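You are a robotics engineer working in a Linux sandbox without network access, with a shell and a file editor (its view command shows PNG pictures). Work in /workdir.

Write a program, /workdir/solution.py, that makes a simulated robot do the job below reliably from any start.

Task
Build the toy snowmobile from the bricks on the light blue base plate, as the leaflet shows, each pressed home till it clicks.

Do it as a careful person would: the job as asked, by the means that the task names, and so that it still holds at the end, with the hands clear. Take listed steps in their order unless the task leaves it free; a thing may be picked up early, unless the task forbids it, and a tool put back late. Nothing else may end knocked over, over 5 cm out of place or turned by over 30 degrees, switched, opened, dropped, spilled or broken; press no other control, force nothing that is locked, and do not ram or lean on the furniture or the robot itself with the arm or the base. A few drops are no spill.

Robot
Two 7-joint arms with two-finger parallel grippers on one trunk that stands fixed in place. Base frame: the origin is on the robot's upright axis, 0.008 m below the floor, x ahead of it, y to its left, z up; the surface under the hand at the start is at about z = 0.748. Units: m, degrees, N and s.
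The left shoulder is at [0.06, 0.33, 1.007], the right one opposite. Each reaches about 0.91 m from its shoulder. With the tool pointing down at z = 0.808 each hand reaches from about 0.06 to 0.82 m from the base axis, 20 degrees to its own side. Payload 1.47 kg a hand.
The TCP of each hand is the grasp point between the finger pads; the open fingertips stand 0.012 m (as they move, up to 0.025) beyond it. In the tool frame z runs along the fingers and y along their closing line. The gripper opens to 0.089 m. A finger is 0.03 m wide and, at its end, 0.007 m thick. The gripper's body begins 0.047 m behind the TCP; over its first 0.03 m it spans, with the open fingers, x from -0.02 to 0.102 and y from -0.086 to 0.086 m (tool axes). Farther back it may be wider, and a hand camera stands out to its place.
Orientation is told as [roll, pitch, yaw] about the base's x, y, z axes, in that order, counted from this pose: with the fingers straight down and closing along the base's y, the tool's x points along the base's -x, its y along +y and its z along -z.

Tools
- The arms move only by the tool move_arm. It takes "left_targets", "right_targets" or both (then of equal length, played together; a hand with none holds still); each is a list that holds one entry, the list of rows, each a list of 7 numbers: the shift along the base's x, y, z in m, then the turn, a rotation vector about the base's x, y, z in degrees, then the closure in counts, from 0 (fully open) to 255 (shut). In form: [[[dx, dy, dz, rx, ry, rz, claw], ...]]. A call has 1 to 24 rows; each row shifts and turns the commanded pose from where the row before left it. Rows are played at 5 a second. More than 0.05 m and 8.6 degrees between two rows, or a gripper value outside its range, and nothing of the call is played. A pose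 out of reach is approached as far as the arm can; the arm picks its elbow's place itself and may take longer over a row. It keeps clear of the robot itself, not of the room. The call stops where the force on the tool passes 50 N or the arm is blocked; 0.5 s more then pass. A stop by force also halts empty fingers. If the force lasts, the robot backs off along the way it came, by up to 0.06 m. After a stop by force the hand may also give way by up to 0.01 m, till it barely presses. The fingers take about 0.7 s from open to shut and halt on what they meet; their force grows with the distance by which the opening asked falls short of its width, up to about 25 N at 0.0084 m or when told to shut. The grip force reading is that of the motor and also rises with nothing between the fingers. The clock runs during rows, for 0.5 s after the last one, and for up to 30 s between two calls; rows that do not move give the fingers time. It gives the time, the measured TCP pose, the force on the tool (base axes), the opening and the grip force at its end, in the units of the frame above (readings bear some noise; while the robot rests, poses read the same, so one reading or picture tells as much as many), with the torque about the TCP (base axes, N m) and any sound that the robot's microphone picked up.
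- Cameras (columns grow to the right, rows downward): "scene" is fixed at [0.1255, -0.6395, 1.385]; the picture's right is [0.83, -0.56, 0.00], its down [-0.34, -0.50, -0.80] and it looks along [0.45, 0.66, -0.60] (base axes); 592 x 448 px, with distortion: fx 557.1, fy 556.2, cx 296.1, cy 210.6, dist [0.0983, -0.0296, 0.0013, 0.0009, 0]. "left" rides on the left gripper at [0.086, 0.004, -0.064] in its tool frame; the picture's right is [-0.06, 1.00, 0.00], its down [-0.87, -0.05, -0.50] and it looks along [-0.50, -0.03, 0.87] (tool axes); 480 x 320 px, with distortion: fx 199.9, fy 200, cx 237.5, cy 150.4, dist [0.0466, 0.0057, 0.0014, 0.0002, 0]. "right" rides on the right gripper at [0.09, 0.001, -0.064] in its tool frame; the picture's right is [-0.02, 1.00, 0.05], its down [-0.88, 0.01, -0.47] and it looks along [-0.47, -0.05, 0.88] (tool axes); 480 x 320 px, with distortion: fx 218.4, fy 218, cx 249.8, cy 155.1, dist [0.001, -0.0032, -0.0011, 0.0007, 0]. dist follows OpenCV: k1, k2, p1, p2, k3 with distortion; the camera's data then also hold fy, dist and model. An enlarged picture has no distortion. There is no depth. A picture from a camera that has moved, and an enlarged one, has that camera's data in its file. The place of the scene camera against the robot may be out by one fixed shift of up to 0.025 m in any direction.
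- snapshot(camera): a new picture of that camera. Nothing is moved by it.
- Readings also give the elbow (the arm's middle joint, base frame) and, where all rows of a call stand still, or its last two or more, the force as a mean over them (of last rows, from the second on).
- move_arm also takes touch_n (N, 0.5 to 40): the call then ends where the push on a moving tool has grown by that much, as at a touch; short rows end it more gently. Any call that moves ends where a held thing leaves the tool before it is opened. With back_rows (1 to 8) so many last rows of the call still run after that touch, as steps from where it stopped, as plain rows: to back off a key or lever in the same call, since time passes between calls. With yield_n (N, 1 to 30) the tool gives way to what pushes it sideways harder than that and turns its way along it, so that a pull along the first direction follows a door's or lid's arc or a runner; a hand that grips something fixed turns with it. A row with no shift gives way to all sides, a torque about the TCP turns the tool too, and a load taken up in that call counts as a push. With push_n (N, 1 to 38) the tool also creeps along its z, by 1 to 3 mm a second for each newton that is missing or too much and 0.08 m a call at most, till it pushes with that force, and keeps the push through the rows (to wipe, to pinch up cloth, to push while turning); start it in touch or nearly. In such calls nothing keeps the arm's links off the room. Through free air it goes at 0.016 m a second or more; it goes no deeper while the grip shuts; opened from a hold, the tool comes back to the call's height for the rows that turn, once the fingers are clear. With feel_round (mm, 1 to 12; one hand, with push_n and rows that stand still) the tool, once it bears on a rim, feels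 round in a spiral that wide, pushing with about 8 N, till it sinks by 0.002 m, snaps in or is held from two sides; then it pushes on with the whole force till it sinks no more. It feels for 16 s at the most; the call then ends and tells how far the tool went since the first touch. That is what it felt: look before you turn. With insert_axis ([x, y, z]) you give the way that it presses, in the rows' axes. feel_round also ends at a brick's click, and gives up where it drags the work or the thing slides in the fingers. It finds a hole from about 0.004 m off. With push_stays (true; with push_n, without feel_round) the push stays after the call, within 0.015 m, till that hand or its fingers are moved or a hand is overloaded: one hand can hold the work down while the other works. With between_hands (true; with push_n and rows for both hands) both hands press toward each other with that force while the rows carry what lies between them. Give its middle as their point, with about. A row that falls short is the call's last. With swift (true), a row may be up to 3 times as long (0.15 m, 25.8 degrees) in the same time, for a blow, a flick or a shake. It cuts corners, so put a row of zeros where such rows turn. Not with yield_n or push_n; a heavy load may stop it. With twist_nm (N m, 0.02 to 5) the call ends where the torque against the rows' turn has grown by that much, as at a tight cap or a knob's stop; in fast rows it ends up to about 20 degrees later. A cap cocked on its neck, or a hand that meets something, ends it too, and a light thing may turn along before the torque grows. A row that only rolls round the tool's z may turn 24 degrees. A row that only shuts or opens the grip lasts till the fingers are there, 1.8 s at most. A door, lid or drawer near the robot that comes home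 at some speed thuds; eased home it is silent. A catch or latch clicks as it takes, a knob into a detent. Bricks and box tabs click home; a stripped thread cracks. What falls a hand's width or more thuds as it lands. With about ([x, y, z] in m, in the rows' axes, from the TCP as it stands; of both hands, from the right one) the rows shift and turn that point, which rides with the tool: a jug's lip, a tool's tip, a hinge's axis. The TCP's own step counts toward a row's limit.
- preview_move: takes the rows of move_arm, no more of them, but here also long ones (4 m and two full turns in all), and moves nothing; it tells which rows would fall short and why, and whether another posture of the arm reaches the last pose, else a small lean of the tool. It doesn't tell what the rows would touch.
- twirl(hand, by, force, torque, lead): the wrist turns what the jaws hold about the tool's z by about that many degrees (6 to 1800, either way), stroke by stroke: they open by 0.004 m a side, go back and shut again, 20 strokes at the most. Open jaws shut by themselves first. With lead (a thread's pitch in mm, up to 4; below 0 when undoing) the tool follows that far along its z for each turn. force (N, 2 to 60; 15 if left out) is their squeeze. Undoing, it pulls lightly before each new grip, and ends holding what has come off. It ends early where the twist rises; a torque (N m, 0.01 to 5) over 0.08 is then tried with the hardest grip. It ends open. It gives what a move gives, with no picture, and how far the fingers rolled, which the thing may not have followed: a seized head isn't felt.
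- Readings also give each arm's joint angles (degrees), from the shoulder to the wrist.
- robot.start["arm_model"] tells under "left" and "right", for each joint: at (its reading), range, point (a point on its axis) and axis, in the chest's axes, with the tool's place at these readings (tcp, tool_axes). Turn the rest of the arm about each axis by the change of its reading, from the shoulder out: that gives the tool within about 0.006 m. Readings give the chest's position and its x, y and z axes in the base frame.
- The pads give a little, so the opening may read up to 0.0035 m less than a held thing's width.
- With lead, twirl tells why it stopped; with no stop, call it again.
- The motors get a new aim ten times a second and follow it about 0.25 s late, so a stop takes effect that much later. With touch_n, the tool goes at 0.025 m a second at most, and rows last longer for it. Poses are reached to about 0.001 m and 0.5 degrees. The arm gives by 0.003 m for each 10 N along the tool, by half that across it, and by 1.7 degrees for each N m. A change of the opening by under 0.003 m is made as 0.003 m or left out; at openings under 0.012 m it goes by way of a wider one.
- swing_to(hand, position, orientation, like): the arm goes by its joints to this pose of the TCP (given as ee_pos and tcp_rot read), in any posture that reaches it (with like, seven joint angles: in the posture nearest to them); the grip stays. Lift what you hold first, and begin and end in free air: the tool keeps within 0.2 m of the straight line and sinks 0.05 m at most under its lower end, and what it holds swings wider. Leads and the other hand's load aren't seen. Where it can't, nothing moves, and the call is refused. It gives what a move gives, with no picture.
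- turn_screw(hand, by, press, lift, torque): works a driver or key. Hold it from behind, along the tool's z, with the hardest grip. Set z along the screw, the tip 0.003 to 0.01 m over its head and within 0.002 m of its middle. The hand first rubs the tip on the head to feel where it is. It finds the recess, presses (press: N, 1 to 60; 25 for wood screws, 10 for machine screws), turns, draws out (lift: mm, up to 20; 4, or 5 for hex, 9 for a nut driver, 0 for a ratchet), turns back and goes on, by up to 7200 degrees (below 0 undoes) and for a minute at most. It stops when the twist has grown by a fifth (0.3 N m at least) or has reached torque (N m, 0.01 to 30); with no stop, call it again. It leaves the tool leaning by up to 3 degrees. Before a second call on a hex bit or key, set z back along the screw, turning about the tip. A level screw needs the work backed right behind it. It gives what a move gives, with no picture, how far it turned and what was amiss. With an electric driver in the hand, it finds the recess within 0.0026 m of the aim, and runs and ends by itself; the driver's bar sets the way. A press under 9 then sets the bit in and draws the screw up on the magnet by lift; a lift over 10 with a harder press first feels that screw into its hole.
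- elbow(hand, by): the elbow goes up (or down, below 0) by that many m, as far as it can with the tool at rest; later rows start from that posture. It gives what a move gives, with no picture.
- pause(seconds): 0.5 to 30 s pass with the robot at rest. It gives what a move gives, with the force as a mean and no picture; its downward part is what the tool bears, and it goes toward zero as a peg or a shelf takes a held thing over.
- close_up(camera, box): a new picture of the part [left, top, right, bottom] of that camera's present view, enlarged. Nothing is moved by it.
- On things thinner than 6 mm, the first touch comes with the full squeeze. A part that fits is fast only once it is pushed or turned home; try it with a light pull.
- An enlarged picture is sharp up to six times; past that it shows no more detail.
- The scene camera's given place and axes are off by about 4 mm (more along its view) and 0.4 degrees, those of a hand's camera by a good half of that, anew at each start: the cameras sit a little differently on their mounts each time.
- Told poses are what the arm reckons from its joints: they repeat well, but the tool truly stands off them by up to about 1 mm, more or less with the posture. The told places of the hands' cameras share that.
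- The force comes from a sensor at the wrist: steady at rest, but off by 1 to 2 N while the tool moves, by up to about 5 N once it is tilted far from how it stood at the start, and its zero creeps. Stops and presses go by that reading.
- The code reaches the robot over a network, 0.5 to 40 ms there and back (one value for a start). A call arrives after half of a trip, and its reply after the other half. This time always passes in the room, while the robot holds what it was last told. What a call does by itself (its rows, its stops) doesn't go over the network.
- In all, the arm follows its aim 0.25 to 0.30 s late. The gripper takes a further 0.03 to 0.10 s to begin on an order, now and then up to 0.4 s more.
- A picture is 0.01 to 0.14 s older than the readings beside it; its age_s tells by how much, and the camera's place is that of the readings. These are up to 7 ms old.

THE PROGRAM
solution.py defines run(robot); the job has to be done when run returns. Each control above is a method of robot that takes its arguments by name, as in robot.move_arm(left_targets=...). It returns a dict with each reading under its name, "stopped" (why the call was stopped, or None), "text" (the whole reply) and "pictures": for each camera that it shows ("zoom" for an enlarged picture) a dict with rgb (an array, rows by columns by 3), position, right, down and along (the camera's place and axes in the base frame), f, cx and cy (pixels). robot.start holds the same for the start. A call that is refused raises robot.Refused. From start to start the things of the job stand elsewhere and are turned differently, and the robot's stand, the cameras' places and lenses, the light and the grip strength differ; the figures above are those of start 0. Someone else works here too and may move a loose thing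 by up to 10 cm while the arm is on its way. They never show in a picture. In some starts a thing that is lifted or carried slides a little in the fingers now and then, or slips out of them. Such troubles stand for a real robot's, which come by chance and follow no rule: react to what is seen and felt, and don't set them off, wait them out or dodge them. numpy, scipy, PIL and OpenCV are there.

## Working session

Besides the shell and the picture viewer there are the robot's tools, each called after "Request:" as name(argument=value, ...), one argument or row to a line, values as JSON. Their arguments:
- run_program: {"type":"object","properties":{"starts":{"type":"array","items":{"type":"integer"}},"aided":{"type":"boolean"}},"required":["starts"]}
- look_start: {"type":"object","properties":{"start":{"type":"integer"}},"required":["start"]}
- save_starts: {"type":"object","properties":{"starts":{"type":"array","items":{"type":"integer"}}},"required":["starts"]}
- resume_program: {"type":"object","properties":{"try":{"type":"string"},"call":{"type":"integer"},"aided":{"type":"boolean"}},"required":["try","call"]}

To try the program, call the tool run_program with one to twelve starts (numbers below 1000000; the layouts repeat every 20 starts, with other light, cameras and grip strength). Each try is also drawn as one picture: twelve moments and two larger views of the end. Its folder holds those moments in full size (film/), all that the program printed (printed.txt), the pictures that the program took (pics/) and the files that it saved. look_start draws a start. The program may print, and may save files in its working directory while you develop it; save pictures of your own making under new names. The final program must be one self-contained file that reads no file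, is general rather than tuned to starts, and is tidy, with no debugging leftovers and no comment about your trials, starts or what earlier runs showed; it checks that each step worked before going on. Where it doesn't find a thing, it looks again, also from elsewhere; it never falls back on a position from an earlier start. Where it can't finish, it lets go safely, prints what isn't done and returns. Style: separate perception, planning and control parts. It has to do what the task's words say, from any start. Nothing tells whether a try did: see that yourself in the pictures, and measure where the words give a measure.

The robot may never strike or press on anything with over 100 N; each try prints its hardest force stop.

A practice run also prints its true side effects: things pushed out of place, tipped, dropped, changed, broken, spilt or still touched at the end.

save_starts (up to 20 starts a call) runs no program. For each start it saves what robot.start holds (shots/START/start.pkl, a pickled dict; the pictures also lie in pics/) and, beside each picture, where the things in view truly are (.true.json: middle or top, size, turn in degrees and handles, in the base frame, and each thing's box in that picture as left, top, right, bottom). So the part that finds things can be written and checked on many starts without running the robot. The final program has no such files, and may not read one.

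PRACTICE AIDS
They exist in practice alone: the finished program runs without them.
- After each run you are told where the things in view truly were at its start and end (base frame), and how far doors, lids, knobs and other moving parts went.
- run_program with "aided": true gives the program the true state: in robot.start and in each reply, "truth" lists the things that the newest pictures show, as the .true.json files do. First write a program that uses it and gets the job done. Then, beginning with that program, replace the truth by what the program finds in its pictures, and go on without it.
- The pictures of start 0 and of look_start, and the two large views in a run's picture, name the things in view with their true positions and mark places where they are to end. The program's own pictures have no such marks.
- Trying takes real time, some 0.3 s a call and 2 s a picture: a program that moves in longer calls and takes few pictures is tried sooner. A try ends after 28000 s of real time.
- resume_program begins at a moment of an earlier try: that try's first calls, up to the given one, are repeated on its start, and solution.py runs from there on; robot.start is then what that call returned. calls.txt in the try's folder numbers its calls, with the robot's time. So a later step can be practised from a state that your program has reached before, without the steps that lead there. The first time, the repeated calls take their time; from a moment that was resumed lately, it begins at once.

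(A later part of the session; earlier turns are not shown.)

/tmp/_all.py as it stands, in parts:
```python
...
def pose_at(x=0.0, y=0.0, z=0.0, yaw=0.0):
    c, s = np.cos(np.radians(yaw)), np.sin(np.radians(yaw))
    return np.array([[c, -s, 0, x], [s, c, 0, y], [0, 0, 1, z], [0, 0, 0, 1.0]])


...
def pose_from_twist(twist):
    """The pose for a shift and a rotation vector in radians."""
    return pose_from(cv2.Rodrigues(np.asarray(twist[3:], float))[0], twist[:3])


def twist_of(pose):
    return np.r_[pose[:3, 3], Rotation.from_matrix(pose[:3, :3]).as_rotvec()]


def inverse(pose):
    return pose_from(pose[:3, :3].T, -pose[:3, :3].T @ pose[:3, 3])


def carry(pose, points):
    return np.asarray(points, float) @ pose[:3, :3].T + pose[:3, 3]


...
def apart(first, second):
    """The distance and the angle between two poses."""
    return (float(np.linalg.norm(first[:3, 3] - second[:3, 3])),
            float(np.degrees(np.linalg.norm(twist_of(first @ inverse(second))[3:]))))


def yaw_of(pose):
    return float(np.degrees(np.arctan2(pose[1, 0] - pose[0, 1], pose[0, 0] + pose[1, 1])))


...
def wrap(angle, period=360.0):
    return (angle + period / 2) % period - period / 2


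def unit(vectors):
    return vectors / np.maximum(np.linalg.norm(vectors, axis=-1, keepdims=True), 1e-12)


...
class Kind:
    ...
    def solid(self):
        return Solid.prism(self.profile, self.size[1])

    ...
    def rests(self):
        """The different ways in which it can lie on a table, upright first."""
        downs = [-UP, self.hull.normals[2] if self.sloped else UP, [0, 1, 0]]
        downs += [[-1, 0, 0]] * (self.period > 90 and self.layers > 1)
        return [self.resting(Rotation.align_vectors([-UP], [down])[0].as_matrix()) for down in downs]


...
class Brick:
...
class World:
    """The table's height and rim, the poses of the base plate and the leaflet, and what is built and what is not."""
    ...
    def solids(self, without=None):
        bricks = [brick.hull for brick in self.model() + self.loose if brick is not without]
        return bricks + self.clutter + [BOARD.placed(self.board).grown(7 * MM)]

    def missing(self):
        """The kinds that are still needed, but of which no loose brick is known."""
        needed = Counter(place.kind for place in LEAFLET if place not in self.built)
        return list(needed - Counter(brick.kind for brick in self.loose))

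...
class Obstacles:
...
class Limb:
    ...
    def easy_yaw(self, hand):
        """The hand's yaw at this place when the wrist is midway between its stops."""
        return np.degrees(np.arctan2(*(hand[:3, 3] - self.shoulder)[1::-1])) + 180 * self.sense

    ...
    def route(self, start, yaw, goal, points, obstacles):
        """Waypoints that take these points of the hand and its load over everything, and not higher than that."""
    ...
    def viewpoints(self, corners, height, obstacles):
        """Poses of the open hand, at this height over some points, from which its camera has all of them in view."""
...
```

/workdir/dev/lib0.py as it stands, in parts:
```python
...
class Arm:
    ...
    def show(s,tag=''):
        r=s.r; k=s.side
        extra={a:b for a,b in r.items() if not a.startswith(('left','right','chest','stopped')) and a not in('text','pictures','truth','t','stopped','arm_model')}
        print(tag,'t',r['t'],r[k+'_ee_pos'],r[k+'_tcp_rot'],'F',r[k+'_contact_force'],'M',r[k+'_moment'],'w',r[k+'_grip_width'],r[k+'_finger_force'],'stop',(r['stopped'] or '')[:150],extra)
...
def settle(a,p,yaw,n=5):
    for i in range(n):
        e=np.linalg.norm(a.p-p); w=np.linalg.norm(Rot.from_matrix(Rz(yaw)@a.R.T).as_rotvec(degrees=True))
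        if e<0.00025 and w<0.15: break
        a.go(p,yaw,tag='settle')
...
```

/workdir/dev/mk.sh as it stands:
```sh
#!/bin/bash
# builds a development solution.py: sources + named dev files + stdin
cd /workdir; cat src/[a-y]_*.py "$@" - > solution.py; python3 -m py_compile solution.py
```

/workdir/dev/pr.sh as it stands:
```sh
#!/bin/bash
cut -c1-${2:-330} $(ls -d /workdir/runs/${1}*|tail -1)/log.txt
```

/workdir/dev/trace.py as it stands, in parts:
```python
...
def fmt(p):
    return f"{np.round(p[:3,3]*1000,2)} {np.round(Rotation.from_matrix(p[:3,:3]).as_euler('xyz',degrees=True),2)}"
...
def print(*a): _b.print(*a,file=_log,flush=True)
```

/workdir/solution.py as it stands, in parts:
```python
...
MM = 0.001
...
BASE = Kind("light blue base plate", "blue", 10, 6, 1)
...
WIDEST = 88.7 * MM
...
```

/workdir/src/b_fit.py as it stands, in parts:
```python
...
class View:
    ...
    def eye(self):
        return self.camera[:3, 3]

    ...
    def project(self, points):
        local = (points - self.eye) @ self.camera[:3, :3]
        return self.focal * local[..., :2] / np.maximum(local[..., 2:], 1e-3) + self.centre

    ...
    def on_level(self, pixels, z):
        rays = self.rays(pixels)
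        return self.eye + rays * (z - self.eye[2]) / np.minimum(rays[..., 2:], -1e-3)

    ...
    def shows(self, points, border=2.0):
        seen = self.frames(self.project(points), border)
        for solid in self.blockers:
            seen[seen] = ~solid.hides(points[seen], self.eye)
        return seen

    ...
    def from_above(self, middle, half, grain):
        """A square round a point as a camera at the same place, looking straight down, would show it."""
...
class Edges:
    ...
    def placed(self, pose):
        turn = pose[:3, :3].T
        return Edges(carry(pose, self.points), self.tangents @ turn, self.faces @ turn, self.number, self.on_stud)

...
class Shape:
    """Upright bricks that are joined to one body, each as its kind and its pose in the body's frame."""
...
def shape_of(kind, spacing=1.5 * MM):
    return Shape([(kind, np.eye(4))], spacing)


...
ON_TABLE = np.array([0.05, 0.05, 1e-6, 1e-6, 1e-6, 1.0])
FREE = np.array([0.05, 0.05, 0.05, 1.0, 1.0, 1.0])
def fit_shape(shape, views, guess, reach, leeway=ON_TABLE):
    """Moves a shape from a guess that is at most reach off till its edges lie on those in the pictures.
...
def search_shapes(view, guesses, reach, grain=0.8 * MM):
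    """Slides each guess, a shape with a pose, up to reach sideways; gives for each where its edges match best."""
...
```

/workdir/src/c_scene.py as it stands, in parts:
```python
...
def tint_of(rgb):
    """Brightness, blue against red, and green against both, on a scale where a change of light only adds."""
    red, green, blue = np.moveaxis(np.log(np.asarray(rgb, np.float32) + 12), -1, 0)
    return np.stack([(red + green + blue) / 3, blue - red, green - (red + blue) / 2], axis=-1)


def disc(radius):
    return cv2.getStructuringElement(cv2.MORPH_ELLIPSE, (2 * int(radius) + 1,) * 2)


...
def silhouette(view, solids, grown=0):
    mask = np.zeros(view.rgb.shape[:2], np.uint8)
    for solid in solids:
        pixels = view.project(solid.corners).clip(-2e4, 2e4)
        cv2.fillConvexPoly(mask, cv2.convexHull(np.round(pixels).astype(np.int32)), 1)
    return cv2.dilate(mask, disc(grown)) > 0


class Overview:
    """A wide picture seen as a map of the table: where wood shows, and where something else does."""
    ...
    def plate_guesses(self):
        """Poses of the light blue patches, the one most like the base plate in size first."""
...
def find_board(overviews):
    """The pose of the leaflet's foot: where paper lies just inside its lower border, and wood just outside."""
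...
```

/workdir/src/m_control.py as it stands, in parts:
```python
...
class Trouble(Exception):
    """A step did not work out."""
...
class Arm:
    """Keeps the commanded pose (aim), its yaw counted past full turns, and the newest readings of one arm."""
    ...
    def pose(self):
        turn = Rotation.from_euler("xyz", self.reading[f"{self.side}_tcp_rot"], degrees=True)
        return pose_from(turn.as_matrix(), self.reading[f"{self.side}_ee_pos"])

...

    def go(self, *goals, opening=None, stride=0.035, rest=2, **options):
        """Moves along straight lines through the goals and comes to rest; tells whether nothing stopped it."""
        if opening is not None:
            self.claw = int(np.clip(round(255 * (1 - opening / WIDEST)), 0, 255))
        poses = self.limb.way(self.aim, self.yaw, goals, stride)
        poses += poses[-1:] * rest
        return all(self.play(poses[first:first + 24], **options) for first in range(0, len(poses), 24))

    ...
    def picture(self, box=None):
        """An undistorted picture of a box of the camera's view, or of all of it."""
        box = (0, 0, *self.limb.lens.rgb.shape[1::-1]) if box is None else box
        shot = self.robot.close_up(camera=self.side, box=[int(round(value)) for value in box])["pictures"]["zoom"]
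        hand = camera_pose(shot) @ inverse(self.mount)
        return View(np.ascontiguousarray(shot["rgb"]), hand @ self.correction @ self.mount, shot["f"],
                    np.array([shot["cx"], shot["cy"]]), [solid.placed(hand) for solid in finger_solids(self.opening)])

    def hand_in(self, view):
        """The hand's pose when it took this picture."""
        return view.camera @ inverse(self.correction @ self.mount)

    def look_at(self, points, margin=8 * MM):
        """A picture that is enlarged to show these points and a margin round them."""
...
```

```bash
cd /workdir && cat >> src/c_scene.py <<'EOF'


@lru_cache(maxsize=4)
def model_shape(places):
    return Shape([(BASE, np.eye(4))] + [(place.kind, place.pose) for place in places])


def locate(shape, view, guesses, reach, leeway, tries=1):
    """The best fit of a shape that lies within reach of one of the guessed poses."""
    found = sorted(search_shapes(view, [(shape, guess) for guess in guesses], reach), key=lambda fit: -fit.support)
    fits = [fit_shape(shape, [view], rough.pose, 2 * MM, leeway) for rough in found[:tries]]
    return max(fits, key=lambda fit: fit.support)


def edge_directions(view, middle, radius, count=3):
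    """The yaws, but for quarter turns, along which most edges near a point run."""
    grain = view.from_above(middle, radius + 5 * MM, 0.8 * MM).grain_field
    angles = np.degrees(np.arctan2(-grain[..., 1], grain[..., 0])) / 2
    votes = np.bincount(np.round(angles).astype(int).ravel() % 90, (grain ** 2).sum(axis=2).ravel() ** 2, 90)
    votes = sum(np.roll(votes, shift) * (3 - abs(shift)) for shift in range(-2, 3))
    yaws = []
    for _ in range(count):
        yaws.append(votes.argmax())
        votes[np.abs(wrap(np.arange(90) - yaws[-1], 90)) < 6] = -1
    return yaws


def colour_of(view, kind, pose, wood_tint):
    """The name of a brick's colour. The darker half of it tells, as glare turns any colour white."""
    inside = cv2.erode(silhouette(view, [kind.solid.placed(pose)]).astype(np.uint8), disc(2)) > 0
    tints = tint_of(view.rgb[inside & ~silhouette(view, view.blockers, 5)])
    if len(tints) < 30:
        return None
    darker = tints[tints[:, 0] <= np.median(tints[:, 0])]
    light, blue, green = np.median(darker, axis=0) - wood_tint
    if green < -0.25 and blue < 0:
        return "red"
    if green > 0.12 and blue < -0.45:
        return "yellow"
    if green > 0.3:
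        return "green"
    return "black" if light < -1.0 else "white" if kind.colour == "white" else "grey"


def recognise(view, middle, radius, kinds, levels, wood_tint, tumbled):
    """The kind and the fit that explain a spot best, or None. It may rest on any of the levels; if tumbled, anyhow."""
    guesses = [(kind, pose_at(*middle[:2], level, yaw + turn) @ rest)
               for yaw in edge_directions(view, middle, radius) for kind in kinds for level in levels
               for rest in kind.rests[:None if tumbled else 1]
               for turn in range(0, kind.period if abs(rest[2, 2]) > 0.99 else 360, 90)]
    found = search_shapes(view, [(shape_of(kind), pose) for kind, pose in guesses], max(radius - 10 * MM, 15 * MM))
    likely = sorted(zip(guesses, found), key=lambda pair: -(pair[1].support - 0.15) * np.sqrt(pair[1].count))
    fits = [(kind, fit_shape(shape_of(kind), [view], rough.pose, 2 * MM, ON_TABLE)) for (kind, _), rough in likely[:10]]
    fits = [(kind, fit) for kind, fit in fits if fit.support > 0.45 and fit.outline > 0.5
            and view.shows(carry(fit.pose, kind.solid.corners)).mean() > 0.8
            and colour_of(view, kind, fit.pose, wood_tint) == kind.colour]
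    return max(fits, key=lambda pair: (pair[1].support - 0.35) * pair[1].count, default=None)
EOF
sed -i 's/^ON_TABLE = .*/ON_TABLE = np.array([0.05, 0.05, 0.15 * MM, 1e-4, 1e-4, 1.0])\nLEVEL = np.array([0.05, 0.05, 0.01, 1e-3, 1e-3, 1.0])/' src/b_fit.py
cat > src/n_look.py <<'EOF'


# ---------------------------------------------------------------------------------------------------------------
# Control: moving the two arms about, and looking
# ---------------------------------------------------------------------------------------------------------------

class Crew:
    """Both arms; one works while the other waits at its own side."""
    PARK = (0.3, 0.45, 1.02)

    def __init__(self, robot, world):
        self.world, self.arms = world, [Arm(robot, side) for side in ("left", "right")]

    def arm_of(self, limb):
        return next(arm for arm in self.arms if arm.limb is limb)

    def park(self, arm):
        goal = pose_at(self.PARK[0], self.PARK[1] * arm.limb.sense, self.PARK[2])
        if apart(arm.aim, goal)[0] > 0.01:
            wound = np.clip(arm.yaw - arm.limb.easy_yaw(arm.aim), -150, 150)
            self.move(arm, goal @ pose_at(yaw=arm.limb.easy_yaw(goal) + wound))

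    def travel(self, arm, goal, opening=None, load=None):
        """Brings a hand to a pose in free air, after the other one has made room."""
        for other in self.arms:
            if other is not arm:
                self.park(other)
        self.move(arm, goal, opening, load)

    def move(self, arm, goal, opening=None, load=None):
        """Moves a hand over everything to a pose; load are points of what it holds, in its own frame."""
        points = arm.limb.points(max(arm.opening, opening or 0))
        points = np.vstack([points, arm.limb.points(min(arm.opening, opening or 1))] + ([] if load is None else [load]))
        for _ in range(2):
            goals = [goal]
            if self.world.board is not None:
                obstacles = Obstacles(self.world.solids(), self.world.table + 5 * MM)
                goals = arm.limb.route(arm.aim, arm.yaw, goal, points, obstacles)
            if goals is None:
                raise Trouble(f"there is no free way for the {arm.side} hand")
            if not arm.go(*goals, opening=opening):
                raise Trouble(arm.reading["stopped"])
            distance, angle = apart(arm.pose, goal)
            if distance < 2.5 * MM and angle < 1.5:
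                return
            arm.settle()
        raise Trouble(f"the {arm.side} hand fell short of its goal")


class Lookout:
    """Points the hands' cameras and keeps the world up to date."""
    ROUGH_TABLE = 0.745
    STATIONS = [(0.38, 0.24), (0.6, 0.18), (0.5, 0.38), (0.68, 0.3), (0.3, 0.16)]
    STATION_HEIGHT = 1.07

    def __init__(self, crew, world):
        self.crew, self.world = crew, world

    def stations(self, count=None):
        """Brings the hands to one high place after another; gives each arm with its wide picture."""
        for x, y in self.STATIONS[:count]:
            for arm in sorted(self.crew.arms, key=lambda arm: arm.limb.sense * arm.aim[1, 3]):
                goal = pose_at(x, arm.limb.sense * y, self.STATION_HEIGHT)
                yaw = arm.limb.sense * max(0, arm.limb.sense * arm.limb.easy_yaw(goal) - 168)
                self.crew.move(arm, goal @ pose_at(yaw=yaw), WIDEST)
                yield arm, arm.picture()

    def get_bearings(self):
        """Finds the base plate and by it the table's height, then the leaflet, and calibrates both cameras."""
        world, views, sights = self.world, [], {arm: [] for arm in self.crew.arms}
        for arm, view in self.stations():
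            views.append(view)
            if self.find_plate(arm, Overview(view, world.table or self.ROUGH_TABLE), FREE, sights[arm]):
                world.table = world.plate[2, 3]
            if len(views) >= 4 and world.plate is not None:
                overviews = [Overview(view, world.table) for view in views]
                board = find_board(overviews)
                if board.support > 0.2:
                    break
        else:
            raise Trouble("the base plate or the leaflet is not to be seen")
        world.board = board.pose
        world.rim = cv2.convexHull(np.vstack([overview.rim for overview in overviews]).astype(np.float32))
        for arm in self.crew.arms:
            self.calibrate(arm, sights[arm])

    def find_plate(self, arm, overview, leeway=LEVEL, sights=None):
        """Looks for the base plate all over a wide picture; tells whether it is there."""
        view = overview.view
        for guess in overview.plate_guesses():
            heights = overview.height + MM * np.arange(-20, 16, 5) if leeway is FREE else [overview.height]
            guesses = [pose_at(*view.on_level(view.project(guess[:3, 3]), height), yaw_of(guess) + flip + turn)
                       for height in heights for flip in (0, 180)[:1 + bool(self.world.built)] for turn in (-3, -1.5, 0, 1.5, 3)]
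            if self.measure_plate(arm, guesses, view.blockers, leeway, sights):
                return True
        return False

    def measure_plate(self, arm, guesses=None, blockers=(), leeway=LEVEL, sights=None):
        """Finds the base plate with what is built on it, by default near its last pose; tells whether it is there."""
        world = self.world
        guesses = guesses or [world.plate @ pose_at(yaw=turn) for turn in (-4.5, -3, -1.5, 0, 1.5, 3, 4.5)]
        shape = model_shape(tuple(world.built))
        view = arm.look_at(carry(guesses[len(guesses) // 2], np.vstack([solid.corners for solid in shape.solids])))
        view.blockers += blockers
        fit = locate(shape, view, guesses, 20 * MM, leeway)
        if fit.support < 0.5 or fit.outline < 0.45 or fit.count < 250:
            return False
        if sights is not None:
            sights.append((arm.hand_in(view), inverse(view.camera) @ fit.pose))
        yaw = yaw_of(fit.pose)
        if world.plate is not None and not world.built:
            yaw = yaw_of(world.plate) + wrap(yaw - yaw_of(world.plate), 180)
        world.plate = pose_at(*fit.pose[:3, 3], yaw)
        return True

    def calibrate(self, arm, sights):
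        """Looks at the base plate from several sides, and so finds how the camera truly sits on the hand."""
        limb, world = arm.limb, self.world
        hands = sorted(limb.viewpoints(carry(world.plate, BASE.solid.corners), 0.11, Obstacles(world.solids())),
                       key=lambda hand: limb.sense * wrap(yaw_of(hand) - limb.easy_yaw(hand)))
        if len(hands) < 4:
            raise Trouble(f"the {arm.side} camera cannot get a view of the base plate")
        for part in (0.06, 0.33, 0.6, 0.86):
            self.crew.travel(arm, hands[int(part * len(hands))], WIDEST)
            if not self.measure_plate(arm, leeway=FREE, sights=sights):
                raise Trouble("the base plate is not where it was")
        arm.correction, world.plate, misfit = fit_camera(sights, arm.mount, world.plate, world.table)
        if misfit > 4 * MM:
            raise Trouble("the base plate moved while it was measured")

    def look_round(self, tumbled):
        """Goes from station to station till all bricks that are still needed are known."""
        world = self.world
        world.clutter = []
        for count, (arm, view) in enumerate(self.stations()):
            overview = Overview(view, world.table)
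            self.study(arm, overview, tumbled, 50 if count < 4 else 62)
            if not world.missing():
                return

    def study(self, arm, overview, tumbled, steepest):
        """Takes a close look at each spot of a wide picture that nothing known accounts for."""
        world, passed = self.world, []
        while True:
            spots = [(middle, radius) for middle, radius in overview.spots(world.solids())
                     if radius < 0.11 and unit(overview.view.eye - middle)[2] > np.cos(np.radians(steepest))
                     and all(np.linalg.norm(middle - other) > 6 * MM for other in passed)]
            if not spots or not world.missing():
                return
            middle, radius = spots[0]
            passed.append(middle)
            view = arm.look_at(middle + radius * np.array([[1, 0, 0], [-1, 0, 0], [0, 1, 0], [0, -1, 0]]))
            found = recognise(view, middle, radius, world.missing(), [world.table], overview.wood_tint, tumbled)
            if found:
                world.loose.append(Brick(found[0], found[1].pose))
EOF
cat >> src/c_scene.py <<'EOF'


def fit_camera(sights, mount, plate, table):
    """The correction to a camera's mount that makes its sights of the base plate agree, that plate, and the misfit.

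    A sight is the hand's pose and the plate's pose in the camera's frame.
    """
    def misses(values):
        level = inverse(pose_at(values[6], values[7], table, values[8]))
        return np.array([twist_of(level @ hand @ pose_from_twist(values[:6]) @ mount @ seen) for hand, seen in sights])

    def weighted(values):
        return np.r_[(misses(values) / np.repeat([0.5 * MM, 0.003], 3)).ravel(), values[:6] / np.repeat([4 * MM, 0.008], 3)]

    values = least_squares(weighted, np.r_[np.zeros(6), plate[:2, 3], yaw_of(plate)], loss="soft_l1", x_scale="jac").x
    misfit = np.linalg.norm(misses(values)[:, :3], axis=1).max()
    return pose_from_twist(values[:6]), pose_at(values[6], values[7], table, values[8]), misfit
EOF
python3 - <<'EOF'
s=open('/workdir/src/m_control.py').read()
s=s.replace('''    def go(self, *goals''','''    def settle(self):
        """Takes the pose that the arm got to as the commanded one."""
        self.yaw += wrap(yaw_of(self.pose) - self.yaw)
        self.aim = self.pose

    def go(self, *goals''')
open('/workdir/src/m_control.py','w').write(s)
EOF
cat >> dev/trace.py <<'EOF'
import pickle as _pk
_t0=_time.time()
def _wrapf(name,show):
    f=globals()[name]
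    def g(*a,**k):
        t=_time.process_time(); r=f(*a,**k); show(r,_time.process_time()-t,*a,**k); return r
    globals()[name]=g
def _ff(f): return f"{fmt(f.pose)} s{f.support:.2f} o{f.outline:.2f} n{f.count}"
_n=[0]
def _dump(tag,view,**k):
    _n[0]+=1
    _pk.dump(dict(png=cv2.imencode('.png',view.rgb)[1],camera=view.camera,focal=view.focal,centre=view.centre,blockers=[(b.normals,b.offsets,b.corners) for b in view.blockers],**k),open(f'{tag}{_n[0]:03d}.pkl','wb')); return _n[0]
def _srec(r,t,view,middle,radius,kinds,levels,wood,tumbled):
    n=_dump('rec',view,middle=middle,radius=radius,kinds=[k.name for k in kinds],levels=levels,wood=wood,tumbled=tumbled)
    print(f'rec#{n}',np.round(middle[:2]*1000),round(radius*1000),r and (r[0].name,_ff(r[1])),f'{t:.1f}s')
_wrapf('recognise',_srec)
_wrapf('locate',lambda r,t,shape,view,guesses,*a,**k: print('locate',len(shape.solids),_ff(r),f'{t:.1f}s'))
_wrapf('find_board',lambda r,t,*a: print('board',_ff(r),f'{t:.1f}s'))
def _scam(r,t,sights,mount,*a):
    print('camera',fmt(r[0]),'plate',fmt(r[1]),round(r[2]*1000,2))
    for h,s in sights: print('    ',fmt(h),'miss',fmt(inverse(r[1])@h@r[0]@mount@s))
_wrapf('fit_camera',_scam)
EOF
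dev/mk.sh dev/trace.py <<'EOF'
def run(robot):
    w=World(); c=Crew(robot,w); L=Lookout(c,w)
    L.get_bearings(); print('time',_time.time()-_t0)
    L.look_round(False); print('missing',[k.name for k in w.missing()],_time.time()-_t0)
EOF
```

```text
(no output)
```

Request:
run_program(
  starts=[26,38],
  aided=true,
)

```text
start 26: the program ran to its end; ended at 78 s after 51 calls; force stops 0; side effects: none; picture: runs/013_start26/film.png
truly, at the start (base frame, m): light blue base plate middle [0.545, 0.053, 0.737], turned 118.0 degrees; black one-by-four building plate middle [0.481, 0.363, 0.737], turned 134.0 degrees; black one-by-four building plate middle [0.372, 0.243, 0.737], turned -47.0 degrees; grey two-by-four building plate middle [0.656, 0.335, 0.737], turned -116.0 degrees; black two-by-four brick middle [0.643, 0.237, 0.743], turned -143.0 degrees; grey two-by-four brick middle [0.47, 0.279, 0.743], turned 123.0 degrees; red two-by-six building plate middle [0.531, -0.116, 0.737], turned 62.0 degrees; red two-by-two building plate middle [0.473, -0.065, 0.737], turned 101.0 degrees; black two-by-three brick middle [0.433, 0.026, 0.743], turned -130.0 degrees; red two-by-two brick middle [0.327, 0.218, 0.743], turned 65.0 degrees; red two-by-three sloped brick middle [0.403, -0.261, 0.743], turned 122.0 degrees; white two-by-two sloped brick middle [0.341, 0.314, 0.743], turned 91.0 degrees; green two-by-two brick middle [0.542, -0.203, 0.743], turned 96.0 degrees; yellow two-by-two brick middle [0.647, 0.138, 0.743], turned -82.0 degrees; white peg tub middle [0.442, -0.491, 0.75], turned -110.0 degrees
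truly, at the end (base frame, m): light blue base plate middle [0.545, 0.053, 0.737], turned 118.0 degrees; black one-by-four building plate middle [0.481, 0.363, 0.737], turned 134.0 degrees; black one-by-four building plate middle [0.372, 0.243, 0.737], turned -47.0 degrees; grey two-by-four building plate middle [0.656, 0.335, 0.737], turned -116.0 degrees; black two-by-four brick middle [0.643, 0.237, 0.743], turned -143.0 degrees; grey two-by-four brick middle [0.47, 0.279, 0.743], turned 123.0 degrees; red two-by-six building plate middle [0.531, -0.116, 0.737], turned 62.0 degrees; red two-by-two building plate middle [0.473, -0.065, 0.737], turned 101.0 degrees; black two-by-three brick middle [0.433, 0.026, 0.743], turned -130.0 degrees; red two-by-two brick middle [0.327, 0.218, 0.743], turned 65.0 degrees; red two-by-three sloped brick middle [0.403, -0.261, 0.743], turned 122.0 degrees; white two-by-two sloped brick middle [0.341, 0.314, 0.743], turned 91.0 degrees; green two-by-two brick middle [0.542, -0.203, 0.743], turned 96.0 degrees; yellow two-by-two brick middle [0.647, 0.138, 0.743], turned -82.0 degrees; white peg tub middle [0.442, -0.491, 0.75], turned -110.0 degrees

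start 38: the program crashed; ended at 27 s after 15 calls; force stops 0; side effects: none; picture: runs/013_start38/film.png
truly, at the start (base frame, m): light blue base plate middle [0.686, 0.043, 0.746], turned -3.0 degrees; black one-by-four building plate middle [0.456, 0.237, 0.746], turned 132.0 degrees; black one-by-four building plate middle [0.659, 0.358, 0.746], turned -83.0 degrees; grey two-by-four building plate middle [0.499, -0.091, 0.746], turned 82.0 degrees; black two-by-four brick middle [0.491, 0.068, 0.752], turned -32.0 degrees; grey two-by-four brick middle [0.745, 0.293, 0.752], turned 103.0 degrees; red two-by-six building plate middle [0.517, 0.221, 0.746], turned -79.0 degrees; red two-by-two building plate middle [0.513, -0.21, 0.746], turned 99.0 degrees; black two-by-three brick middle [0.767, 0.373, 0.752], turned -66.0 degrees; red two-by-two brick middle [0.49, -0.296, 0.752], turned 84.0 degrees; red two-by-three sloped brick middle [0.671, -0.261, 0.752], turned 58.0 degrees; white two-by-two sloped brick middle [0.817, 0.206, 0.752], turned 52.0 degrees; green two-by-two brick middle [0.603, 0.386, 0.752], turned 108.0 degrees; yellow two-by-two brick middle [0.589, 0.244, 0.752], turned -104.0 degrees
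truly, at the end (base frame, m): light blue base plate middle [0.686, 0.043, 0.746], turned -3.0 degrees; black one-by-four building plate middle [0.456, 0.237, 0.746], turned 132.0 degrees; black one-by-four building plate middle [0.659, 0.358, 0.746], turned -83.0 degrees; grey two-by-four building plate middle [0.499, -0.091, 0.746], turned 82.0 degrees; black two-by-four brick middle [0.491, 0.068, 0.752], turned -32.0 degrees; grey two-by-four brick middle [0.745, 0.293, 0.752], turned 103.0 degrees; red two-by-six building plate middle [0.517, 0.221, 0.746], turned -79.0 degrees; red two-by-two building plate middle [0.513, -0.21, 0.746], turned 99.0 degrees; black two-by-three brick middle [0.767, 0.373, 0.752], turned -66.0 degrees; red two-by-two brick middle [0.49, -0.296, 0.752], turned 84.0 degrees; red two-by-three sloped brick middle [0.671, -0.261, 0.752], turned 58.0 degrees; white two-by-two sloped brick middle [0.817, 0.206, 0.752], turned 52.0 degrees; green two-by-two brick middle [0.603, 0.386, 0.752], turned 108.0 degrees; yellow two-by-two brick middle [0.589, 0.244, 0.752], turned -104.0 degrees; leaflet middle [0.953, -0.051, 0.873], turned -77.0 degrees; white peg tub middle [0.602, -0.603, 0.759], turned -122.0 degrees
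Traceback (most recent call last):
  File "solution.py", line 1364, in run
    L.get_bearings(); print('time',_time.time()-_t0)
    ~~~~~~~~~~~~~~^^
  File "solution.py", line 1248, in get_bearings
    self.calibrate(arm, sights[arm])
    ~~~~~~~~~~~~~~^^^^^^^^^^^^^^^^^^
  File "solution.py", line 1287, in calibrate
    self.crew.travel(arm, hands[int(part * len(hands))], WIDEST)
    ~~~~~~~~~~~~~~~~^^^^^^^^^^^^^^^^^^^^^^^^^^^^^^^^^^^^^^^^^^^^
  File "solution.py", line 1191, in travel
    self.move(arm, goal, opening, load)
    ~~~~~~~~~^^^^^^^^^^^^^^^^^^^^^^^^^^
  File "solution.py", line 1210, in move
    raise Trouble(f"the {arm.side} hand fell short of its goal")
<run_path>.Trouble: the left hand fell short of its goal
```

```bash
cd /workdir; ls runs | tail -3; dev/pr.sh 013 200
```

```text
012_start20
013_start26
013_start38
  [1] r [ 379.5 -239.8 1069.6] [0.0,-0.1,0.0] d[-0.5  0.2 -0.4] F[0.0,0.0,0.1] w88.8   
  [3] l [ 355.8  420.5 1046. ] [-0.3,0.2,168.1] d[ 0.1 -0.5 -0.1] F[0.0,0.0,-0.3] w88.8   
  [4] l [ 380.2  239.8 1070. ] [0.2,0.0,0.3] d[ 0.2 -0.2 -0. ] F[-0.4,-0.2,0.2] w88.8   
locate 1 [688.68  45.69 738.23] [ -0.18   0.23 177.74] s0.75 o0.66 n1445 0.4s
  [7] l [ 599.9  179.6 1069.3] [-0.2,0.0,-0.2] d[-0.1 -0.4 -0.7] F[-0.3,0.3,0.1] w88.8   
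locate 1 [687.82  44.29 738.06] [ -0.32   0.17 177.74] s0.73 o0.64 n1962 0.5s
  [10] r [ 599.9 -180.  1069.7] [0.0,-0.1,0.0] d[-0.1  0.  -0.3] F[0.2,0.0,-0.3] w88.8   
locate 1 [687.43  39.84 740.17] [  0.23  -0.17 177.24] s0.79 o0.76 n1947 0.5s
board [864.   -76.   740.17] [ 0.  0. 13.] s0.58 o0.00 n0 0.9s
  [13] r [ 299.9 -450.  1019.8] [-0.1,0.1,-56.4] d[-0.1  0.  -0.2] F[0.2,0.2,0.0] w88.8   
  [14] l [ 658.7   85.4 1069.3] [-0.1,0.0,0.0] d[-28.7  45.6 215.9] F[0.0,0.1,0.1] w88.8   ['left hand out of reach,approached as far as the arm can: row 5 (row 5: the arm is stretched; short by 0.021
  [15] l [ 658.5   84.9 1068.4] [0.0,0.0,0.0] d[-28.9  45.1 215. ] F[0.2,0.2,0.1] w88.8   ['left hand out of reach,approached as far as the arm can: row 2 (row 2: the arm is stretched; short by 0.026 
```

```bash
cd /workdir && tail -2 runs/013_start38/log.txt; cut -c1-150 runs/013_start26/log.txt; cat runs/013_start38/calls.txt | tail -4; ls -la --time-style=full-iso runs/013_start26 | head; tail -c 1500 runs/013_start38/printed.txt
```

```text
  [14] l [ 658.7   85.4 1069.3] [-0.1,0.0,0.0] d[-28.7  45.6 215.9] F[0.0,0.1,0.1] w88.8   ['left hand out of reach,approached as far as the arm can: row 5 (row 5: the arm is stretched; short by 0.021 m and 0.0 degrees)']
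  [15] l [ 658.5   84.9 1068.4] [0.0,0.0,0.0] d[-28.9  45.1 215. ] F[0.2,0.2,0.1] w88.8   ['left hand out of reach,approached as far as the arm can: row 2 (row 2: the arm is stretched; short by 0.026 m and 0.0 degrees)']
  [1] r [ 380.4 -240.5 1069.9] [0.0,0.0,0.0] d[ 0.4 -0.5 -0.1] F[0.2,-0.3,-0.2] w88.8   
locate 1 [544.45  52.84 730.35] [ -0.05  -0.06 118.44] s0.85 o0.84 n1915 0.5s
  [4] l [ 379.8  240.6 1070.1] [0.1,-0.1,0.1] d[-0.2  0.6  0.1] F[-0.1,-0.3,-0.4] w88.8   
locate 1 [541.77  53.67 730.21] [ -0.05  -0.   118.08] s0.83 o0.86 n1939 0.5s
  [7] l [ 600.2  179.7 1070.4] [0.1,0.0,0.0] d[ 0.2 -0.3  0.4] F[0.0,0.0,0.0] w88.8   
  [9] r [ 600.  -180.4 1069.7] [0.0,0.0,0.0] d[ 0.  -0.4 -0.3] F[0.1,-0.4,-0.2] w88.8   
locate 1 [544.41  52.05 730.34] [ -0.01  -0.03 118.41] s0.88 o0.67 n1758 0.4s
board [732.   128.   730.34] [0. 0. 1.] s0.63 o0.00 n0 0.8s
  [12] r [ 300.1 -450.1 1020.3] [0.0,0.1,-56.4] d[ 0.1 -0.1  0.3] F[0.2,-0.4,0.1] w88.8   
  [13] l [544.6  52.2 843.6] [0.0,0.0,0.0] d[0.2 0.1 0.1] F[0.0,0.1,0.0] w88.8   
locate 1 [541.74  53.37 730.37] [  0.07  -0.05 117.96] s0.88 o0.78 n1875 0.1s
  [15] l [544.2  51.7 844.1] [-0.1,0.1,90.0] d[-0.2 -0.4  0.6] F[0.2,0.1,-0.1] w88.8   
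locate 1 [544.46  49.16 729.97] [ -0.04   0.03 117.97] s0.92 o0.98 n1752 0.1s
  [17] l [544.5  51.9 843.8] [-0.1,0.2,-165.2] d[ 0.1 -0.2  0.3] F[0.0,0.2,-0.2] w88.8   
locate 1 [548.37  53.25 729.89] [ -0.1   -0.07 118.  ] s0.82 o0.73 n1869 0.1s
  [19] l [544.3  52.1 844. ] [0.0,0.0,-75.1] d[-0.1 -0.   0.5] F[0.0,0.3,-0.1] w88.8   
locate 1 [544.39  56.47 729.73] [  0.01  -0.14 117.97] s0.86 o0.96 n1751 0.1s
camera [ 3.39 -0.57  0.31] [ 0.04 -0.04 -0.15] plate [544.96  52.85 730.34] [  0.     0.   117.85] 0.43
     [ 379.99  240.36 1069.98] [ 0.12 -0.09  0.12] miss [ 0.07 -0.02  0.2 ] [-0.1  -0.02  0.09]
     [544.79  52.23 843.44] [ 0.09 -0.01  0.01] miss [-0.09 -0.25  0.34] [ 0.01 -0.06 -0.03]
     [544.26  51.55 843.65] [-0.08  0.11 90.01] miss [-0.18  0.11 -0.06] [-0.03 -0.02 -0.02]
     [544.65  52.21 843.34] [  -0.1     0.23 -165.22] miss [ 0.02  0.08 -0.16] [-0.05 -0.05  0.01]
     [544.4   52.24 843.58] [  0.08   0.03 -75.06] miss [ 0.18  0.06 -0.3 ] [-0.01 -0.09 -0.03]
  [21] l [ 299.9  450.5 1020.5] [-0.2,-0.1,-18.7] d[-0.1  0.5  0.5] F[0.2,0.2,0.2] w88.8   
  [22] r [545.4  52.3 843.3] [0.1,0.0,14.8] d[ 0.4 -0.5 -0.2] F[0.6,0.0,-0.2] w88.8   
  [23] r [545.4  52.2 843.7] [0.1,0.0,14.8] d[ 0.4 -0.6  0.2] F[0.6,-0.1,-0.2] w88.8   
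locate 1 [545.18  52.05 730.48] [ -0.01   0.02 118.43] s0.90 o0.79 n1868 0.1s
  [25] r [545.4  52.7 843.7] [-0.1,0.1,-75.0] d[ 0.4 -0.1  0.2] F[0.3,-0.3,-0.2] w88.8   
locate 1 [544.67  53.98 730.3 ] [ -0.1   -0.01 118.39] s0.87 o0.97 n1756 0.1s
  [27] r [544.9  53.  843.1] [0.1,0.1,-180.0] d[-0.1  0.2 -0.4] F[0.4,-0.3,-0.1] w88.8   
locate 1 [546.87  53.88 730.4 ] [ -0.17   0.05 118.4 ] s0.86 o0.73 n1873 0.1s
  [29] r [545.3  52.9 843.3] [-0.2,0.0,89.9] d[ 0.3  0.1 -0.2] F[0.3,0.0,0.2] w88.8   
locate 1 [546.76  51.91 730.35] [ -0.11   0.06 118.42] s0.94 o0.97 n1756 0.1s
camera [ 1.01  0.85 -0.02] [-0.01 -0.01 -0.1 ] plate [545.91  53.1  730.34] [  0.     0.   118.31] 0.29
     [ 379.99 -240.6  1070.09] [ 0.    0.01 -0.  ] miss [ 0.14 -0.25 -0.01] [-0.06 -0.04  0.02]
     [ 599.52 -180.66 1069.63] [-0.04 -0.02 -0.01] miss [-0.13  0.07 -0.06] [-0.02 -0.02 -0.  ]
     [545.29  52.01 843.85] [ 0.1   0.03 14.79] miss [-0.02 -0.07  0.12] [-0.02  0.03  0.01]
     [545.05  53.21 843.63] [ -0.14   0.11 -75.  ] miss [ 0.17  0.09 -0.06] [-0.09  0.   -0.02]
     [545.05  53.08 843.09] [   0.02    0.13 -179.94] miss [-0.01  0.08  0.04] [-0.16  0.04 -0.01]
     [545.64  52.33 843.03] [-0.24  0.05 89.9 ] miss [-0.15  0.05 -0.02] [-0.12  0.05  0.  ]
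time 40.614025592803955
  [31] r [ 462.4  -93.3 1069.5] [0.0,-0.2,-134.8] d[-0.1  0.3 -0.5] F[0.7,-0.2,-0.4] w88.8   
  [32] r [ 379.6 -240.6 1070.2] [0.0,-0.1,0.0] d[-0.4 -0.6  0.2] F[0.8,-0.1,-0.2] w88.8   
rec#1 [ 527. -118.] 54 ('red 2x6 plate', '[ 531.12 -115.88  730.33] [ 0.   -0.   62.36] s0.83 o0.79 n555') 0.4s
rec#2 [426.  24.] 42 ('black 2x3 brick', '[433.44  26.39 730.34] [-0.   -0.   50.11] s0.82 o0.90 n336') 0.3s
rec#3 [ 402. -260.] 34 ('red 2x3 slope', '[ 402.98 -261.22  730.34] [ -0.    -0.   120.88] s0.65 o0.61 n251') 0.2s
rec#4 [ 540. -199.] 33 ('green 2x2 brick', '[ 542.86 -202.99  730.35] [-0.   -0.    5.57] s0.89 o0.91 n227') 0.2s
rec#5 [470. -69.] 24 ('red 2x2 plate', '[473.38 -65.47 730.33] [ 0.   -0.   10.48] s0.87 o0.84 n234') 0.2s
  [39] l [ 340.7  342.4 1069.9] [0.0,0.0,166.3] d[-0.2 -0.2 -0.1] F[-0.1,-0.1,0.0] w88.8   
  [40] l [ 380.6  240.  1070.5] [0.0,0.1,0.1] d[0.6 0.  0.5] F[-0.2,0.1,-0.1] w88.8   
rec#6 [645. 232.] 44 ('black 2x4 brick', '[643.29 235.89 730.33] [-0.   -0.   36.64] s0.75 o0.85 n414') 0.3s
rec#7 [470. 279.] 43 ('grey 2x4 brick', '[470.56 279.51 730.35] [ -0.    -0.   122.24] s0.90 o0.86 n386') 0.2s
rec#8 [612. -98.] 54 None 0.2s
rec#9 [653. 331.] 38 ('grey 2x4 plate', '[657.21 334.1  730.35] [ 0.   -0.   62.96] s0.82 o0.74 n383') 0.2s
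rec#10 [649. 140.] 38 ('yellow 2x2 brick', '[646.58 136.68 730.33] [ 0.   -0.    7.62] s0.83 o0.77 n253') 0.2s
rec#11 [325. 220.] 30 ('red 2x2 brick', '[326.94 218.88 730.34] [-0.   -0.   64.86] s0.95 o0.93 n180') 0.1s
rec#12 [ 563. -144.] 31 None 0.1s
rec#13 [340. 313.] 26 ('white 2x2 slope', '[341.73 315.43 730.34] [ 0.   -0.   90.58] s0.65 o0.61 n233') 0.1s
rec#14 [478. 360.] 34 ('black 1x4 plate', '[482.28 363.21 730.34] [ -0.     0.   133.27] s0.82 o0.92 n250') 0.1s
rec#15 [370. 246.] 36 ('black 1x4 plate', '[372.54 243.65 730.34] [ -0.    -0.   132.08] s0.74 o0.77 n250') 0.1s
missing [] 63.82919263839722
12 18.8 s close_up
13 24.3 s move_arm
14 26.1 s move_arm
15 27.1 s move_arm
total 5044
drwxr-xr-x  4 agent agent    4096 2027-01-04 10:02:57.440334396 +0000 .
drwxr-xr-x 15 agent agent    4096 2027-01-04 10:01:49.928331548 +0000 ..
-rw-r--r--  1 agent agent     949 1970-01-01 00:00:00.000000000 +0000 calls.txt
drwxr-xr-x  2 agent agent    4096 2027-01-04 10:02:57.432334396 +0000 film
-rw-r--r--  1 agent agent 1654519 1970-01-01 00:00:00.000000000 +0000 film.png
-rw-r--r--  1 agent agent    5427 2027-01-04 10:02:52.428334185 +0000 log.txt
drwxr-xr-x  2 agent agent    4096 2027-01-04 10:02:52.336556906 +0000 pics
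-rw-r--r--  1 agent agent       0 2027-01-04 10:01:48.225537880 +0000 printed.txt
-rw-r--r--  1 agent agent  234068 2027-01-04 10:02:36.459717960 +0000 rec001.pkl
Traceback (most recent call last):
  File "solution.py", line 1364, in run
    L.get_bearings(); print('time',_time.time()-_t0)
    ~~~~~~~~~~~~~~^^
  File "solution.py", line 1248, in get_bearings
    self.calibrate(arm, sights[arm])
    ~~~~~~~~~~~~~~^^^^^^^^^^^^^^^^^^
  File "solution.py", line 1287, in calibrate
    self.crew.travel(arm, hands[int(part * len(hands))], WIDEST)
    ~~~~~~~~~~~~~~~~^^^^^^^^^^^^^^^^^^^^^^^^^^^^^^^^^^^^^^^^^^^^
  File "solution.py", line 1191, in travel
    self.move(arm, goal, opening, load)
    ~~~~~~~~~^^^^^^^^^^^^^^^^^^^^^^^^^^
  File "solution.py", line 1210, in move
    raise Trouble(f"the {arm.side} hand fell short of its goal")
<run_path>.Trouble: the left hand fell short of its goal
```

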